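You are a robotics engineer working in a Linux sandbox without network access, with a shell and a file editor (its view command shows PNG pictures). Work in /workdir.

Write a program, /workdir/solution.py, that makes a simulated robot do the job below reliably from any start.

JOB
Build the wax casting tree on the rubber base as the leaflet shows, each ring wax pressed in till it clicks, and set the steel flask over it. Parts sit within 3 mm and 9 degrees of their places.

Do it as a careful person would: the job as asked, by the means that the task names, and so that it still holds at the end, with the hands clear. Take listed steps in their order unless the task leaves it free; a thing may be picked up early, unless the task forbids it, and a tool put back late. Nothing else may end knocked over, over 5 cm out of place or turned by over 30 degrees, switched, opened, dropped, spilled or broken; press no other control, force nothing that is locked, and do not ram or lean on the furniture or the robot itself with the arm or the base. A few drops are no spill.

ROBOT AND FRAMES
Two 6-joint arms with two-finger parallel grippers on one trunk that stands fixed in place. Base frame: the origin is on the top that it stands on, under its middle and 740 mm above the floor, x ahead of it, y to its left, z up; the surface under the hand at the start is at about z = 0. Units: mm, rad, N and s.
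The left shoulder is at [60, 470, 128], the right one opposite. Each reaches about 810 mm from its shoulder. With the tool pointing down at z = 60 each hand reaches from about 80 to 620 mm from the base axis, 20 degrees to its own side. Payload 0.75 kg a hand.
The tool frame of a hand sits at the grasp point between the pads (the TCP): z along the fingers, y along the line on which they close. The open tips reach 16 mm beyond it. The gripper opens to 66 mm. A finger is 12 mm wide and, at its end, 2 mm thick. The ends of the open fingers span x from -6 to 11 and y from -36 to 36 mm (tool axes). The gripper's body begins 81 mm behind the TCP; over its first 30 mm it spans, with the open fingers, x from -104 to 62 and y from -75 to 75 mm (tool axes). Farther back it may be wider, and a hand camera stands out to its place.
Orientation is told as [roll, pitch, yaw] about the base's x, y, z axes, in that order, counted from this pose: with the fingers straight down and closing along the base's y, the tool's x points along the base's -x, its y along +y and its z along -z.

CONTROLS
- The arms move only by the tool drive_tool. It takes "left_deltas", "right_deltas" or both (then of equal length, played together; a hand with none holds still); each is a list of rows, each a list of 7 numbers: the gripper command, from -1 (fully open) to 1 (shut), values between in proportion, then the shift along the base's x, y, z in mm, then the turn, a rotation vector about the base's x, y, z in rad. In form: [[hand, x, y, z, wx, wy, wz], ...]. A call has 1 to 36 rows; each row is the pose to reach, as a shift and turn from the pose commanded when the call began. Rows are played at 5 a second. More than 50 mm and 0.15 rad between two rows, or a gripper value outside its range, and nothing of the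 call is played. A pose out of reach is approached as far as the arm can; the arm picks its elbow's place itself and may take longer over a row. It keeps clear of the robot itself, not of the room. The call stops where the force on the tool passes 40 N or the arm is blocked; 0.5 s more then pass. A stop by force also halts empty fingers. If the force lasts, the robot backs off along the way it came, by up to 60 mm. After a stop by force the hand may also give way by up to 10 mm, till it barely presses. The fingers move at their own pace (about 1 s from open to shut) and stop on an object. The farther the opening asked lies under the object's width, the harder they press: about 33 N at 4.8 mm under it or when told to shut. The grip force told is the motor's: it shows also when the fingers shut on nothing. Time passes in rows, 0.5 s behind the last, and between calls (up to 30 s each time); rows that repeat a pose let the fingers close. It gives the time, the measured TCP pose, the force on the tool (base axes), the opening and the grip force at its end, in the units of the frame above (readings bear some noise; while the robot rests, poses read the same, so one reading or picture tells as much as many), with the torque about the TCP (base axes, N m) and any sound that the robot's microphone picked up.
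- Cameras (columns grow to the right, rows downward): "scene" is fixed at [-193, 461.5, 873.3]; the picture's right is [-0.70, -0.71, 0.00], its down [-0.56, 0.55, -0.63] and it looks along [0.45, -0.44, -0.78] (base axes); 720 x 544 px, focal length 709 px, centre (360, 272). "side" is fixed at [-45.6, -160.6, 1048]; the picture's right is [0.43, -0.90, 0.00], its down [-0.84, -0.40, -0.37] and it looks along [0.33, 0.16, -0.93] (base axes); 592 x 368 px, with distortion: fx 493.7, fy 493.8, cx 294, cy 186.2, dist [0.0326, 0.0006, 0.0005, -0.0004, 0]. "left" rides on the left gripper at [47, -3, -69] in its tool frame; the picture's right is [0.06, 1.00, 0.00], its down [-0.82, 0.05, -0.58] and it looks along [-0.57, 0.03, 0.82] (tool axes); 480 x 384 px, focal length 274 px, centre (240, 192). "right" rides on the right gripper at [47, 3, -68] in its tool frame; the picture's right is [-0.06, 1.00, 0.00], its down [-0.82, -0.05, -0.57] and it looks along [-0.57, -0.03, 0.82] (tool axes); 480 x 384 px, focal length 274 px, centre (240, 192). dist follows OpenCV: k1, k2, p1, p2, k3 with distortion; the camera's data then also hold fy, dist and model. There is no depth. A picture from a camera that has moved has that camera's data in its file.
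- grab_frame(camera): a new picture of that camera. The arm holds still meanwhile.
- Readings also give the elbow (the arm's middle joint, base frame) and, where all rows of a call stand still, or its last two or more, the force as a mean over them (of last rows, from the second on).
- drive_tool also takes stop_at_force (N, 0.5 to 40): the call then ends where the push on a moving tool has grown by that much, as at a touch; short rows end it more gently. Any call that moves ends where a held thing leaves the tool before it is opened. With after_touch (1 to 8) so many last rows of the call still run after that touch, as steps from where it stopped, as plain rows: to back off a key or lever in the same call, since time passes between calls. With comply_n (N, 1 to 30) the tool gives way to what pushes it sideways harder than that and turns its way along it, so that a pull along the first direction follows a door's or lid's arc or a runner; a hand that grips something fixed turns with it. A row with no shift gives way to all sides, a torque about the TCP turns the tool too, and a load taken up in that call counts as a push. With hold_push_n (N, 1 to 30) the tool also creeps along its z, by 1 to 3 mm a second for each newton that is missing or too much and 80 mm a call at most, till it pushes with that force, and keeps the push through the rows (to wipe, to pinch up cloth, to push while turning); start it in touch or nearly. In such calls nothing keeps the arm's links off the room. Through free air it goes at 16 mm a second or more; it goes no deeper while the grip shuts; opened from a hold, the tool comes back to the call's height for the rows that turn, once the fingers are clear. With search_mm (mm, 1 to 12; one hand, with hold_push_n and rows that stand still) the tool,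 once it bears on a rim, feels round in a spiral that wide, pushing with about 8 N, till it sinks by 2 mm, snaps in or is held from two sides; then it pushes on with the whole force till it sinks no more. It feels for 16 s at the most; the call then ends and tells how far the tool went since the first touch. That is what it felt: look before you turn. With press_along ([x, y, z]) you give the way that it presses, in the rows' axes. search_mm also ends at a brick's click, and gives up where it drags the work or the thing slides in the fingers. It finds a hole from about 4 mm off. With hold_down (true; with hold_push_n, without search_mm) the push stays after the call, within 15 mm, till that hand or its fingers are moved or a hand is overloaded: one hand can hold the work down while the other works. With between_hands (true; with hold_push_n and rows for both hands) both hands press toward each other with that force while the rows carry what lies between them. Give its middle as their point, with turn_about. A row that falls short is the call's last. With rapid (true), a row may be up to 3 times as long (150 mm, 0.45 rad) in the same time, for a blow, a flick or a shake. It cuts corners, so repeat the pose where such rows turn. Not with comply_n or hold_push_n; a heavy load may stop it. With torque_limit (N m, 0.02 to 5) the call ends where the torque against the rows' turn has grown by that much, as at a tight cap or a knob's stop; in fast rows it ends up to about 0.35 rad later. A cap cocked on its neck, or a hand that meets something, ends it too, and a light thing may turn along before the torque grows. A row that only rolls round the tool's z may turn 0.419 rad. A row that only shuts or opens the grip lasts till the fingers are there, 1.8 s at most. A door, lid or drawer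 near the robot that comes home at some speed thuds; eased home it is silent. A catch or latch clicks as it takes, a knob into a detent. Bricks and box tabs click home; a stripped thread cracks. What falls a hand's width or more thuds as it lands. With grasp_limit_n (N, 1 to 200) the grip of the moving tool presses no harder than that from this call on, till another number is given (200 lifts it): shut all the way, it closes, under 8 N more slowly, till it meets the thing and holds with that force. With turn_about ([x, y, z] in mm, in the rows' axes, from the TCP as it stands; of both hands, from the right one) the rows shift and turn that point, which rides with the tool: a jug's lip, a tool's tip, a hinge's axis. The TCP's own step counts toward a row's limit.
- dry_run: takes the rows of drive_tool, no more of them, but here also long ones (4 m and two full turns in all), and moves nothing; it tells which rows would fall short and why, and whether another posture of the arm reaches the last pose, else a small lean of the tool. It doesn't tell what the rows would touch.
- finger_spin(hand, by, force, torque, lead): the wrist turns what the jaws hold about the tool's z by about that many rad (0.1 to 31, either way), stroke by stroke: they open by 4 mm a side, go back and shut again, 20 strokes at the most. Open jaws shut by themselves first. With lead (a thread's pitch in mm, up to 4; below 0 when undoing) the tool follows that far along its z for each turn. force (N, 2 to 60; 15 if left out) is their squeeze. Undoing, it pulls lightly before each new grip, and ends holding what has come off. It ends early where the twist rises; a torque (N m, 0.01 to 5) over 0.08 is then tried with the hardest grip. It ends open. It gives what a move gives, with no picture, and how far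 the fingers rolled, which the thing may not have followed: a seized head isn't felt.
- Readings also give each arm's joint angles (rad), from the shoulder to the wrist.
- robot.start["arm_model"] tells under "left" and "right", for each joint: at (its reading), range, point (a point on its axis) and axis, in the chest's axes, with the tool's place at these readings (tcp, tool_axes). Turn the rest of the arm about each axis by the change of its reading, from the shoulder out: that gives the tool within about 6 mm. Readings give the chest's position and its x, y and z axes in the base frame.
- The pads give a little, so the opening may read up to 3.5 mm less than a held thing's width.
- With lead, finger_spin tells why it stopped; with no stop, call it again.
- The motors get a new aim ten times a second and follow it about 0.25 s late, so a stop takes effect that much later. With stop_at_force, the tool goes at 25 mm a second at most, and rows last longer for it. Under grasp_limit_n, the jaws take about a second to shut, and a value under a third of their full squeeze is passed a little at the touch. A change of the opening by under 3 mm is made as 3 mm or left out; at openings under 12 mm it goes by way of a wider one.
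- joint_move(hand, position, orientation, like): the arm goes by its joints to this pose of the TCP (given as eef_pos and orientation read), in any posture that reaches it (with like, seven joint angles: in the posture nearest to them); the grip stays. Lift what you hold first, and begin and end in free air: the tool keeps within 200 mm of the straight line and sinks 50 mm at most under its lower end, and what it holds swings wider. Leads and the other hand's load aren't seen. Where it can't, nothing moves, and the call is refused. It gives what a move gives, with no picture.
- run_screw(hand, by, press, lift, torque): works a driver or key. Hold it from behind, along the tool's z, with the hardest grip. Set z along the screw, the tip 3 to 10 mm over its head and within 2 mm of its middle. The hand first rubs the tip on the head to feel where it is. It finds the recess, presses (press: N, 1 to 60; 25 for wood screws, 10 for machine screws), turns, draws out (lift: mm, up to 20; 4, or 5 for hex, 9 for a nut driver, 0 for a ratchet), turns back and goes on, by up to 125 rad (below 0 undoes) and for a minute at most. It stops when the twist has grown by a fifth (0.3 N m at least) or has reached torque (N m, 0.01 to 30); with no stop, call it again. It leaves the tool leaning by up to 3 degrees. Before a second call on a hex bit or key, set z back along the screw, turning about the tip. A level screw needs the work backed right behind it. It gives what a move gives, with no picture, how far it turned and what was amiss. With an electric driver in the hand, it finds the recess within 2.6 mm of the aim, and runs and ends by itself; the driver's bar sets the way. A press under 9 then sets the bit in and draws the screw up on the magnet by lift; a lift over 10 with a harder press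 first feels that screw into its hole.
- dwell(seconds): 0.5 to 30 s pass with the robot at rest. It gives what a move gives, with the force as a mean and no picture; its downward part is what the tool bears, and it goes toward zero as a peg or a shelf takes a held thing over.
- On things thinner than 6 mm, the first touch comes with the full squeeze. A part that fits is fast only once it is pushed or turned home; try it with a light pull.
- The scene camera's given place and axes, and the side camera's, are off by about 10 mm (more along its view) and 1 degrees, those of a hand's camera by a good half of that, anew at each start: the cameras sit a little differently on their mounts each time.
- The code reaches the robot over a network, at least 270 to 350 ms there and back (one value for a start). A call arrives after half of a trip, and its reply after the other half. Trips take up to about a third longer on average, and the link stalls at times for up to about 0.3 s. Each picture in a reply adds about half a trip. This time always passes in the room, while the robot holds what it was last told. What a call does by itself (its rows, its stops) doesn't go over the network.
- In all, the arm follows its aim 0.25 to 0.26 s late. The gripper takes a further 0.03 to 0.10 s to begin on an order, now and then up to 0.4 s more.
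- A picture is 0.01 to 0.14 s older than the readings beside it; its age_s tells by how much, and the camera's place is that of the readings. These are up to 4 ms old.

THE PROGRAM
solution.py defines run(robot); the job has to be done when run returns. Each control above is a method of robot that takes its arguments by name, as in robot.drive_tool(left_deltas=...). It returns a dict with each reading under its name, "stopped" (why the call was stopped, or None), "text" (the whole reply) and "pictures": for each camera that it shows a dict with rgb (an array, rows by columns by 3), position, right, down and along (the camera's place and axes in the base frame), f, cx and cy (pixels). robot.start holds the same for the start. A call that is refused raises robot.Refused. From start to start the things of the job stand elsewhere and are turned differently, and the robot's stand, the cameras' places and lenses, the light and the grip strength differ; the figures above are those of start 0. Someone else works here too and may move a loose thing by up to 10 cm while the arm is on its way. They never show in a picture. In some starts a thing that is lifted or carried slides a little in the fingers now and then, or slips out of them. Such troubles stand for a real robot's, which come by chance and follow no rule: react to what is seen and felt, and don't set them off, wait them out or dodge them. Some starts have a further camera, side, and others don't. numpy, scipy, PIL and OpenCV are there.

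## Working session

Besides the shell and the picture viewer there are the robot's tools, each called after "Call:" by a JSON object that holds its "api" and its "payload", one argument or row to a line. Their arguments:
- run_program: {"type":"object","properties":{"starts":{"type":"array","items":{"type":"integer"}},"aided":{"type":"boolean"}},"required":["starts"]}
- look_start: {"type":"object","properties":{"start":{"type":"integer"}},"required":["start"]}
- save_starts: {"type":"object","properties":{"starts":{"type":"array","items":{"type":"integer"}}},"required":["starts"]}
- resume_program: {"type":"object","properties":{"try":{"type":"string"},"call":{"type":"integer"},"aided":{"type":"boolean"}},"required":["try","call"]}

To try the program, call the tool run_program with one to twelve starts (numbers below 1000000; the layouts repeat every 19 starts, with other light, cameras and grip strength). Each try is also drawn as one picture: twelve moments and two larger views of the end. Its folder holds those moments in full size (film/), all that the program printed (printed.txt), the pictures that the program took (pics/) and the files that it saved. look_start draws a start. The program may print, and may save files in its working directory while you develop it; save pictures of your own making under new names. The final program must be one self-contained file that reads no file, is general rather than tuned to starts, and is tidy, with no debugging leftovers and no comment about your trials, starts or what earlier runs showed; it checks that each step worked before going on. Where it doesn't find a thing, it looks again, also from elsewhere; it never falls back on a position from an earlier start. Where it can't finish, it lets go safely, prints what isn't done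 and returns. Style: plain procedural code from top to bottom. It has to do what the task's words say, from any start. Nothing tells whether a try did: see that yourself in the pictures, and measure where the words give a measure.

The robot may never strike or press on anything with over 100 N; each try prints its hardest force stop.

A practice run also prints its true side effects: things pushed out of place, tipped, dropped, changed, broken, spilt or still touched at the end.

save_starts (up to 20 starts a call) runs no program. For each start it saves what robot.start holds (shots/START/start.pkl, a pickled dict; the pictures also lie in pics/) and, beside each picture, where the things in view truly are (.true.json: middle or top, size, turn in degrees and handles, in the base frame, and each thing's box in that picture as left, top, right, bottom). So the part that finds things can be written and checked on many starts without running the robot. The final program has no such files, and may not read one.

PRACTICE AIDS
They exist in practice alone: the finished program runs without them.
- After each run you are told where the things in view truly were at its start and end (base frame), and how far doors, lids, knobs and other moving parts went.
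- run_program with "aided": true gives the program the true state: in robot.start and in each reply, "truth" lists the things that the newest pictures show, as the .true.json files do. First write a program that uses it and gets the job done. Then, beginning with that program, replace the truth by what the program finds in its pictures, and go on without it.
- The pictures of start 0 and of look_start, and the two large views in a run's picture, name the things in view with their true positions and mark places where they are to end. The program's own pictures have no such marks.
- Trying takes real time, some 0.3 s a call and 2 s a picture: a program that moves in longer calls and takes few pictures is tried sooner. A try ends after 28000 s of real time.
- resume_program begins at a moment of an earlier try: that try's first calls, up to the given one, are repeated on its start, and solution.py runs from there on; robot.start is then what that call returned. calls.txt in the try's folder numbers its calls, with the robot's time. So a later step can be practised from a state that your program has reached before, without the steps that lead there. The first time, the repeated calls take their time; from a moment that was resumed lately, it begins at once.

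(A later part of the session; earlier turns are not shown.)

Call:
{"api": "run_program", "payload": {
  "starts": [96,98,99,100,101,102,104,105]
}}

```text
start 96: the program ran to its end; ended at 591 s after 278 calls; force stops 0; side effects: none; picture: runs/045_start96/film.png
truly, at the start (base frame, mm): rubber sprue base middle [285.0, 15.0, 11.0], turned -95.0 degrees; red sprue rod middle [360.0, 120.0, 42.0], turned -90.0 degrees; orange wax runner middle [260.0, 408.0, 6.0], turned 14.0 degrees; red wax spacer middle [183.0, 42.0, 17.0], turned -92.0 degrees; yellow wax runner middle [598.0, 228.0, 6.0], turned 128.0 degrees; steel casting flask middle [117.0, -216.0, 60.0], turned 131.0 degrees; blue ring wax middle [270.0, 310.0, 25.0], turned 0.0 degrees; blue ring wax middle [270.0, 270.0, 25.0], turned 0.0 degrees; blue ring wax middle [270.0, 230.0, 25.0], turned 0.0 degrees; blue ring wax middle [270.0, 190.0, 25.0], turned 0.0 degrees; green ring wax middle [406.0, 12.0, 4.0], turned 106.0 degrees; green ring wax middle [230.0, -401.0, 4.0], turned -96.0 degrees; green ring wax middle [408.0, -117.0, 4.0], turned 166.0 degrees; green ring wax middle [365.0, -229.0, 4.0], turned 179.0 degrees; purple ring wax middle [255.0, 106.0, 5.0], turned 88.0 degrees; casting leaflet middle [564.0, -54.0, 133.0], turned -86.0 degrees
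truly, at the end (base frame, mm): rubber sprue base middle [291.0, 34.0, 11.0], turned -93.0 degrees; red sprue rod middle [291.0, 34.0, 44.0], turned 87.0 degrees; orange wax runner middle [291.0, 34.0, 28.0], turned 87.0 degrees; red wax spacer middle [183.0, 42.0, 17.0], turned -92.0 degrees; yellow wax runner middle [598.0, 228.0, 6.0], turned 128.0 degrees; steel casting flask middle [117.0, -216.0, 60.0], turned 131.0 degrees; blue ring wax middle [318.0, 32.0, 44.0], turned -108.0 degrees; blue ring wax middle [273.0, 12.0, 10.0], turned 15.0 degrees; blue ring wax middle [289.0, 6.0, 44.0], turned 126.0 degrees; blue ring wax middle [293.0, 61.0, 44.0], turned -94.0 degrees; green ring wax middle [406.0, 12.0, 4.0], turned 106.0 degrees; green ring wax middle [230.0, -401.0, 4.0], turned -96.0 degrees; green ring wax middle [408.0, -117.0, 4.0], turned 166.0 degrees; green ring wax middle [365.0, -229.0, 4.0], turned 179.0 degrees; purple ring wax middle [255.0, 106.0, 5.0], turned 88.0 degrees
Setback: test drop.
Setback: the fingers did not get around the blue ring.
Setback: the fingers have no room around the blue ring.
Setback: the fingers did not get around the blue ring.
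Setback: the fingers did not get around the blue ring.
Setback: the fingers have no room around the blue ring.
Setback: neither arm can bring the blue ring to its place.
Setback: neither arm can bring the blue ring to its place.
Not done; still to be seated: 1 steel flask, 1 red spacer, 1 yellow runner, 4 blue ring, 4 green ring, 1 purple ring.

start 98: the program ran to its end; ended at 289 s after 121 calls; force stops 0; side effects: tree band2 is still touched; picture: runs/045_start98/film.png
truly, at the start (base frame, mm): rubber sprue base middle [146.0, -80.0, 11.0], turned -63.0 degrees; red sprue rod middle [260.0, 120.0, 42.0], turned -90.0 degrees; orange wax runner middle [342.0, 49.0, 6.0], turned -161.0 degrees; red wax spacer middle [323.0, -212.0, 17.0], turned -67.0 degrees; yellow wax runner middle [422.0, 361.0, 6.0], turned -140.0 degrees; steel casting flask middle [300.0, -59.0, 60.0], turned -95.0 degrees; blue ring wax middle [170.0, 310.0, 25.0], turned 0.0 degrees; blue ring wax middle [170.0, 270.0, 25.0], turned 0.0 degrees; blue ring wax middle [170.0, 230.0, 25.0], turned 0.0 degrees; blue ring wax middle [170.0, 190.0, 25.0], turned 0.0 degrees; green ring wax middle [240.0, -253.0, 4.0], turned -43.0 degrees; green ring wax middle [-16.0, -95.0, 4.0], turned -108.0 degrees; green ring wax middle [279.0, -200.0, 4.0], turned -153.0 degrees; green ring wax middle [-38.0, -303.0, 4.0], turned 38.0 degrees; purple ring wax middle [141.0, 62.0, 5.0], turned 35.0 degrees; casting leaflet middle [507.0, -49.0, 133.0], turned -93.0 degrees
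truly, at the end (base frame, mm): rubber sprue base middle [145.0, -79.0, 11.0], turned -63.0 degrees; red sprue rod middle [145.0, -79.0, 44.0], turned 116.0 degrees; orange wax runner middle [145.0, -79.0, 28.0], turned -154.0 degrees; red wax spacer middle [323.0, -212.0, 17.0], turned -67.0 degrees; yellow wax runner middle [422.0, 361.0, 6.0], turned -140.0 degrees; steel casting flask middle [300.0, -59.0, 60.0], turned -95.0 degrees; blue ring wax middle [170.0, 310.0, 25.0], turned 0.0 degrees; blue ring wax middle [170.0, 270.0, 25.0], turned 0.0 degrees; blue ring wax middle [131.0, -55.0, 154.0], turned 26.0 degrees; blue ring wax middle [170.0, 190.0, 25.0], turned 0.0 degrees; green ring wax middle [240.0, -253.0, 4.0], turned -43.0 degrees; green ring wax middle [-16.0, -95.0, 4.0], turned -108.0 degrees; green ring wax middle [279.0, -200.0, 4.0], turned -153.0 degrees; green ring wax middle [-38.0, -303.0, 4.0], turned 38.0 degrees; purple ring wax middle [141.0, 62.0, 5.0], turned 35.0 degrees; casting leaflet middle [507.0, -49.0, 133.0], turned -93.0 degrees
Setback: the blue ring cannot be mounted the way that it is held.
Setback: there is no room to set the blue ring down.
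Setback: there is no room to set the blue ring down.
Setback: there is no room to set the blue ring down.
Setback: there is no room to set the blue ring down.
Setback: there is no room to set the blue ring down.
Setback: there is no room to set the blue ring down.
Setback: there is no room to set the blue ring down.
Setback: there is no room to set the blue ring down.
Setback: there is no room to set the blue ring down.
Not done; still to be seated: 1 steel flask, 1 red spacer, 1 yellow runner, 4 blue ring, 4 green ring, 1 purple ring.

start 99: the program ran to its end; ended at 1716 s after 946 calls; force stops 0; side effects: none; picture: runs/045_start99/film.png
truly, at the start (base frame, mm): rubber sprue base middle [305.0, 3.0, 11.0], turned 104.0 degrees; red sprue rod middle [360.0, 120.0, 42.0], turned -90.0 degrees; orange wax runner middle [360.0, 272.0, 6.0], turned -79.0 degrees; red wax spacer middle [230.0, -137.0, 17.0], turned -157.0 degrees; yellow wax runner middle [196.0, 182.0, 6.0], turned -18.0 degrees; steel casting flask middle [337.0, -243.0, 60.0], turned -87.0 degrees; blue ring wax middle [270.0, 310.0, 25.0], turned 0.0 degrees; blue ring wax middle [270.0, 270.0, 25.0], turned 0.0 degrees; blue ring wax middle [270.0, 230.0, 25.0], turned 0.0 degrees; blue ring wax middle [270.0, 190.0, 25.0], turned 0.0 degrees; green ring wax middle [414.0, -19.0, 4.0], turned 144.0 degrees; green ring wax middle [136.0, 22.0, 4.0], turned 150.0 degrees; green ring wax middle [161.0, -168.0, 4.0], turned -169.0 degrees; green ring wax middle [341.0, -378.0, 4.0], turned -9.0 degrees; purple ring wax middle [423.0, -185.0, 5.0], turned 5.0 degrees; casting leaflet middle [584.0, 66.0, 133.0], turned -88.0 degrees
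truly, at the end (base frame, mm): rubber sprue base middle [234.0, 61.0, 11.0], turned 105.0 degrees; red sprue rod middle [235.0, 61.0, 44.0], turned -75.0 degrees; orange wax runner middle [235.0, 61.0, 28.0], turned -75.0 degrees; red wax spacer middle [230.0, -137.0, 17.0], turned -157.0 degrees; yellow wax runner middle [196.0, 182.0, 6.0], turned -18.0 degrees; steel casting flask middle [337.0, -243.0, 60.0], turned -87.0 degrees; blue ring wax middle [125.0, 99.0, 4.0], turned -119.0 degrees; blue ring wax middle [283.0, -41.0, 4.0], turned -124.0 degrees; blue ring wax middle [342.0, 17.0, 4.0], turned 180.0 degrees; blue ring wax middle [181.0, -40.0, 4.0], turned 80.0 degrees; green ring wax middle [414.0, -19.0, 4.0], turned 144.0 degrees; green ring wax middle [129.0, 19.0, 4.0], turned 147.0 degrees; green ring wax middle [161.0, -168.0, 4.0], turned -169.0 degrees; green ring wax middle [341.0, -378.0, 4.0], turned -9.0 degrees; purple ring wax middle [423.0, -185.0, 5.0], turned 5.0 degrees
Setback: test drop.
Setback: the black base does not show where it was.
Setback: test drop.
Setback: the blue ring does not go in.
Setback: the blue ring does not go in.
Setback: the blue ring does not go in.
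Setback: the blue ring does not go in.
Setback: the blue ring cannot be mounted the way that it is held.
Setback: the blue ring cannot be mounted the way that it is held.
Setback: the blue ring cannot be mounted the way that it is held.
Setback: the blue ring cannot be mounted the way that it is held.
Not done; still to be seated: 1 steel flask, 1 red spacer, 1 yellow runner, 4 blue ring, 4 green ring, 1 purple ring.

start 100: the program ran to its end; ended at 1122 s after 563 calls; force stops 0; side effects: none; picture: runs/045_start100/film.png
truly, at the start (base frame, mm): rubber sprue base middle [332.0, 8.0, 11.0], turned -40.0 degrees; red sprue rod middle [360.0, 120.0, 42.0], turned -90.0 degrees; orange wax runner middle [386.0, 211.0, 6.0], turned -75.0 degrees; red wax spacer middle [148.0, 9.0, 17.0], turned 3.0 degrees; yellow wax runner middle [430.0, 431.0, 6.0], turned -60.0 degrees; steel casting flask middle [341.0, -218.0, 60.0], turned 92.0 degrees; blue ring wax middle [270.0, 310.0, 25.0], turned 0.0 degrees; blue ring wax middle [270.0, 270.0, 25.0], turned 0.0 degrees; blue ring wax middle [270.0, 230.0, 25.0], turned 0.0 degrees; blue ring wax middle [270.0, 190.0, 25.0], turned 0.0 degrees; green ring wax middle [458.0, -106.0, 4.0], turned 68.0 degrees; green ring wax middle [467.0, -221.0, 4.0], turned 59.0 degrees; green ring wax middle [527.0, -267.0, 4.0], turned 118.0 degrees; purple ring wax middle [301.0, -428.0, 5.0], turned 177.0 degrees; casting leaflet middle [604.0, 32.0, 133.0], turned -92.0 degrees
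truly, at the end (base frame, mm): rubber sprue base middle [331.0, 9.0, 11.0], turned -40.0 degrees; red sprue rod middle [331.0, 9.0, 44.0], turned -40.0 degrees; orange wax runner middle [332.0, 9.0, 28.0], turned -130.0 degrees; red wax spacer middle [332.0, 10.0, 51.0], turned -28.0 degrees; yellow wax runner middle [331.0, 9.0, 74.0], turned 141.0 degrees; steel casting flask middle [341.0, -218.0, 60.0], turned 92.0 degrees; blue ring wax middle [314.0, -12.0, 43.0], turned -128.0 degrees; blue ring wax middle [353.0, -8.0, 43.0], turned -132.0 degrees; blue ring wax middle [349.0, 31.0, 43.0], turned -129.0 degrees; blue ring wax middle [311.0, 27.0, 43.0], turned 47.0 degrees; green ring wax middle [310.0, 26.0, 91.0], turned -131.0 degrees; green ring wax middle [349.0, 31.0, 91.0], turned -135.0 degrees; green ring wax middle [362.0, 3.0, 18.0], turned 89.0 degrees; green ring wax middle [314.0, -13.0, 91.0], turned -135.0 degrees; purple ring wax middle [301.0, -428.0, 5.0], turned 177.0 degrees
Setback: test drop.
Setback: test drop.
Setback: test drop.
Setback: neither arm can bring the green ring to its place.
Setback: neither arm can bring the green ring to its place.
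Setback: neither arm can bring the green ring to its place.
Setback: neither arm can bring the green ring to its place.
Setback: neither arm can bring the green ring to its place.
Setback: neither arm can bring the green ring to its place.
Setback: neither arm can bring the green ring to its place.
Setback: neither arm can bring the green ring to its place.
Not done; still to be seated: 1 steel flask, 4 green ring, 1 purple ring.

start 101: the program ran to its end; ended at 1309 s after 630 calls; force stops 0; side effects: none; picture: runs/045_start101/film.png
truly, at the start (base frame, mm): rubber sprue base middle [291.0, -3.0, 11.0], turned 3.0 degrees; red sprue rod middle [360.0, 120.0, 42.0], turned -90.0 degrees; orange wax runner middle [440.0, 200.0, 6.0], turned 83.0 degrees; red wax spacer middle [484.0, 13.0, 17.0], turned 120.0 degrees; yellow wax runner middle [361.0, 377.0, 6.0], turned 97.0 degrees; steel casting flask middle [382.0, -181.0, 60.0], turned 16.0 degrees; blue ring wax middle [270.0, 310.0, 25.0], turned 0.0 degrees; blue ring wax middle [270.0, 270.0, 25.0], turned 0.0 degrees; blue ring wax middle [270.0, 230.0, 25.0], turned 0.0 degrees; blue ring wax middle [270.0, 190.0, 25.0], turned 0.0 degrees; green ring wax middle [344.0, -296.0, 4.0], turned -146.0 degrees; green ring wax middle [134.0, -140.0, 4.0], turned 102.0 degrees; green ring wax middle [466.0, -250.0, 4.0], turned 11.0 degrees; purple ring wax middle [173.0, -282.0, 5.0], turned 33.0 degrees; casting leaflet middle [623.0, 72.0, 133.0], turned -89.0 degrees
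truly, at the end (base frame, mm): rubber sprue base middle [292.0, -3.0, 11.0], turned 3.0 degrees; red sprue rod middle [293.0, -3.0, 44.0], turned 93.0 degrees; orange wax runner middle [293.0, -3.0, 28.0], turned -87.0 degrees; red wax spacer middle [294.0, -3.0, 51.0], turned 150.0 degrees; yellow wax runner middle [294.0, -4.0, 74.0], turned -85.0 degrees; steel casting flask middle [382.0, -181.0, 60.0], turned 16.0 degrees; blue ring wax middle [292.0, 25.0, 43.0], turned 91.0 degrees; blue ring wax middle [266.0, -4.0, 43.0], turned -84.0 degrees; blue ring wax middle [295.0, -30.0, 43.0], turned 93.0 degrees; blue ring wax middle [320.0, -1.0, 43.0], turned -86.0 degrees; green ring wax middle [266.0, -6.0, 89.0], turned 94.0 degrees; green ring wax middle [296.0, -31.0, 89.0], turned 95.0 degrees; green ring wax middle [291.0, 24.0, 89.0], turned 95.0 degrees; green ring wax middle [321.0, -1.0, 89.0], turned 95.0 degrees; purple ring wax middle [312.0, -15.0, 21.0], turned -176.0 degrees
Setback: test drop.
Setback: test drop.
Setback: test drop.
Setback: neither arm can bring the purple ring to its place.
Setback: neither arm can bring the purple ring to its place.
Setback: neither arm can bring the purple ring to its place.
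Setback: neither arm can bring the purple ring to its place.
Setback: neither arm can bring the purple ring to its place.
Setback: neither arm can bring the purple ring to its place.
Setback: neither arm can bring the purple ring to its place.
Not done; still to be seated: 1 steel flask, 1 purple ring.

start 102: the program ran to its end; ended at 2288 s after 1110 calls; force stops 0; side effects: none; picture: runs/045_start102/film.png
truly, at the start (base frame, mm): rubber sprue base middle [288.0, 36.0, 11.0], turned 93.0 degrees; red sprue rod middle [360.0, 120.0, 42.0], turned -90.0 degrees; orange wax runner middle [346.0, 263.0, 6.0], turned -83.0 degrees; red wax spacer middle [364.0, -229.0, 17.0], turned 88.0 degrees; yellow wax runner middle [344.0, 358.0, 6.0], turned 106.0 degrees; steel casting flask middle [417.0, -138.0, 60.0], turned -56.0 degrees; blue ring wax middle [270.0, 310.0, 25.0], turned 0.0 degrees; blue ring wax middle [270.0, 270.0, 25.0], turned 0.0 degrees; blue ring wax middle [270.0, 230.0, 25.0], turned 0.0 degrees; blue ring wax middle [270.0, 190.0, 25.0], turned 0.0 degrees; green ring wax middle [411.0, -358.0, 4.0], turned -42.0 degrees; green ring wax middle [188.0, -21.0, 4.0], turned -5.0 degrees; green ring wax middle [437.0, -290.0, 4.0], turned -4.0 degrees; green ring wax middle [243.0, -420.0, 4.0], turned 19.0 degrees; purple ring wax middle [309.0, -141.0, 5.0], turned -160.0 degrees; casting leaflet middle [601.0, -12.0, 133.0], turned -89.0 degrees
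truly, at the end (base frame, mm): rubber sprue base middle [267.0, 39.0, 11.0], turned 96.0 degrees; red sprue rod middle [238.0, 25.0, 38.0], turned 102.0 degrees; orange wax runner middle [242.0, 20.0, 29.0], turned -77.0 degrees; red wax spacer middle [282.0, 15.0, 21.0], turned -140.0 degrees; yellow wax runner middle [340.0, 404.0, 6.0], turned 105.0 degrees; steel casting flask middle [419.0, -84.0, 60.0], turned -56.0 degrees; blue ring wax middle [263.0, 36.0, 46.0], turned -80.0 degrees; blue ring wax middle [212.0, 17.0, 36.0], turned 101.0 degrees; blue ring wax middle [232.0, 49.0, 26.0], turned -74.0 degrees; blue ring wax middle [243.0, 4.0, 56.0], turned -77.0 degrees; green ring wax middle [411.0, -358.0, 4.0], turned -42.0 degrees; green ring wax middle [188.0, -21.0, 4.0], turned -5.0 degrees; green ring wax middle [437.0, -290.0, 4.0], turned -4.0 degrees; green ring wax middle [243.0, -420.0, 4.0], turned 19.0 degrees; purple ring wax middle [309.0, -141.0, 5.0], turned -160.0 degrees
Setback: test drop.
Setback: the red spacer does not show where it was.
Setback: the fingers did not close on the red spacer.
Setback: the red spacer does not show where it was.
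Setback: the black base does not show where it was.
Setback: the yellow runner does not show where it was.
Setback: the yellow runner does not show where it was.
Setback: the black base does not show where it was.
Setback: the black base is nowhere to be seen.
Setback: the black base is nowhere to be seen.
Setback: the yellow runner does not show where it was.
Setback: the black base does not show where it was.
Setback: the black base is nowhere to be seen.
Not done; still to be seated: 1 steel flask, 1 yellow runner, 4 green ring, 1 purple ring.

start 104: the program ran to its end; ended at 1438 s after 761 calls; force stops 0; side effects: none; picture: runs/045_start104/film.png
truly, at the start (base frame, mm): rubber sprue base middle [213.0, 15.0, 11.0], turned -101.0 degrees; red sprue rod middle [360.0, 120.0, 42.0], turned -90.0 degrees; orange wax runner middle [429.0, 319.0, 6.0], turned -30.0 degrees; red wax spacer middle [371.0, -35.0, 17.0], turned 88.0 degrees; yellow wax runner middle [173.0, 368.0, 6.0], turned -79.0 degrees; steel casting flask middle [331.0, -206.0, 60.0], turned -77.0 degrees; blue ring wax middle [270.0, 310.0, 25.0], turned 0.0 degrees; blue ring wax middle [270.0, 270.0, 25.0], turned 0.0 degrees; blue ring wax middle [270.0, 230.0, 25.0], turned 0.0 degrees; blue ring wax middle [270.0, 190.0, 25.0], turned 0.0 degrees; green ring wax middle [265.0, -83.0, 4.0], turned -62.0 degrees; green ring wax middle [207.0, -271.0, 4.0], turned 158.0 degrees; green ring wax middle [311.0, -410.0, 4.0], turned -66.0 degrees; green ring wax middle [102.0, -323.0, 4.0], turned 106.0 degrees; purple ring wax middle [402.0, -309.0, 5.0], turned 169.0 degrees; casting leaflet middle [608.0, -51.0, 133.0], turned -95.0 degrees
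truly, at the end (base frame, mm): rubber sprue base middle [213.0, 13.0, 11.0], turned -102.0 degrees; red sprue rod middle [213.0, 13.0, 44.0], turned 77.0 degrees; orange wax runner middle [213.0, 13.0, 28.0], turned -11.0 degrees; red wax spacer middle [213.0, 13.0, 51.0], turned -25.0 degrees; yellow wax runner middle [213.0, 12.0, 74.0], turned -103.0 degrees; steel casting flask middle [213.0, 14.0, 66.0], turned -87.0 degrees; blue ring wax middle [186.0, 18.0, 43.0], turned 81.0 degrees; blue ring wax middle [240.0, 8.0, 43.0], turned -99.0 degrees; blue ring wax middle [208.0, -14.0, 43.0], turned 80.0 degrees; blue ring wax middle [218.0, 40.0, 43.0], turned -101.0 degrees; green ring wax middle [186.0, 19.0, 89.0], turned -104.0 degrees; green ring wax middle [240.0, 6.0, 89.0], turned -102.0 degrees; green ring wax middle [219.0, 39.0, 89.0], turned -100.0 degrees; green ring wax middle [207.0, -14.0, 89.0], turned -103.0 degrees; purple ring wax middle [213.0, 13.0, 93.0], turned 80.0 degrees
Setback: test drop.
Setback: test drop.
The tree stands in its flask.

start 105: the program ran to its end; ended at 2450 s after 1225 calls; force stops 0; side effects: tree signet0 on the floor; tree signet1 is still touched; picture: runs/045_start105/film.png
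truly, at the start (base frame, mm): rubber sprue base middle [260.0, 67.0, 11.0], turned 78.0 degrees; red sprue rod middle [360.0, 120.0, 42.0], turned -90.0 degrees; orange wax runner middle [392.0, 13.0, 6.0], turned 100.0 degrees; red wax spacer middle [271.0, -460.0, 17.0], turned -15.0 degrees; yellow wax runner middle [405.0, 218.0, 6.0], turned 20.0 degrees; steel casting flask middle [377.0, -188.0, 60.0], turned -143.0 degrees; blue ring wax middle [270.0, 310.0, 25.0], turned 0.0 degrees; blue ring wax middle [270.0, 270.0, 25.0], turned 0.0 degrees; blue ring wax middle [270.0, 230.0, 25.0], turned 0.0 degrees; blue ring wax middle [270.0, 190.0, 25.0], turned 0.0 degrees; green ring wax middle [232.0, -75.0, 4.0], turned 132.0 degrees; green ring wax middle [161.0, -271.0, 4.0], turned -105.0 degrees; green ring wax middle [442.0, -313.0, 4.0], turned 132.0 degrees; green ring wax middle [171.0, -132.0, 4.0], turned 123.0 degrees; purple ring wax middle [393.0, -79.0, 5.0], turned 127.0 degrees; casting leaflet middle [576.0, 82.0, 133.0], turned -91.0 degrees
truly, at the end (base frame, mm): rubber sprue base middle [261.0, 67.0, 11.0], turned 81.0 degrees; red sprue rod middle [252.0, 47.0, 32.0], turned 171.0 degrees; orange wax runner middle [258.0, 77.0, 41.0], turned 100.0 degrees; red wax spacer middle [247.0, 119.0, 27.0], turned 150.0 degrees; yellow wax runner middle [257.0, 147.0, 22.0], turned 31.0 degrees; steel casting flask middle [377.0, -188.0, 60.0], turned -143.0 degrees; blue ring wax middle [288.0, 87.0, 43.0], turned -71.0 degrees; blue ring wax middle [234.0, 94.0, 50.0], turned 103.0 degrees; blue ring wax middle [259.0, 101.0, 21.0], turned -81.0 degrees; blue ring wax middle [263.0, 80.0, 72.0], turned 105.0 degrees; green ring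 wax middle [-839.0, 379.0, -736.0], turned -151.0 degrees; green ring wax middle [299.0, -444.0, 243.0], turned -43.0 degrees; green ring wax middle [92.0, 178.0, 4.0], turned -163.0 degrees; green ring wax middle [216.0, 175.0, 4.0], turned -95.0 degrees; purple ring wax middle [393.0, -79.0, 5.0], turned 127.0 degrees
Setback: test drop.
Setback: test drop.
Setback: the green ring does not show where it was.
Setback: the green ring does not show where it was.
Setback: the fingers did not get around the green ring.
Setback: the fingers did not get around the green ring.
Setback: the green ring does not show where it was.
Setback: the green ring does not show where it was.
Setback: the green ring does not show in the fingers.
Setback: the yellow runner does not show where it was.
Setback: the green ring is nowhere to be seen.
Setback: the green ring is nowhere to be seen.
Setback: the green ring is nowhere to be seen.
Setback: the green ring is nowhere to be seen.
Setback: the green ring is nowhere to be seen.
cut
```

```bash
cd /workdir && wc -l src/*.py
```

```text
     8 src/blue.py
    53 src/dev.py
    27 src/drop.py
    24 src/e1.py
    26 src/e2.py
     3 src/full.py
   260 src/p1.py
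   248 src/p2.py
   175 src/p3.py
   234 src/p4.py
   137 src/p5.py
   212 src/p6.py
   366 src/p7.py
   508 src/p8.py
    13 src/resume.py
    12 src/surv.py
  2306 total
```

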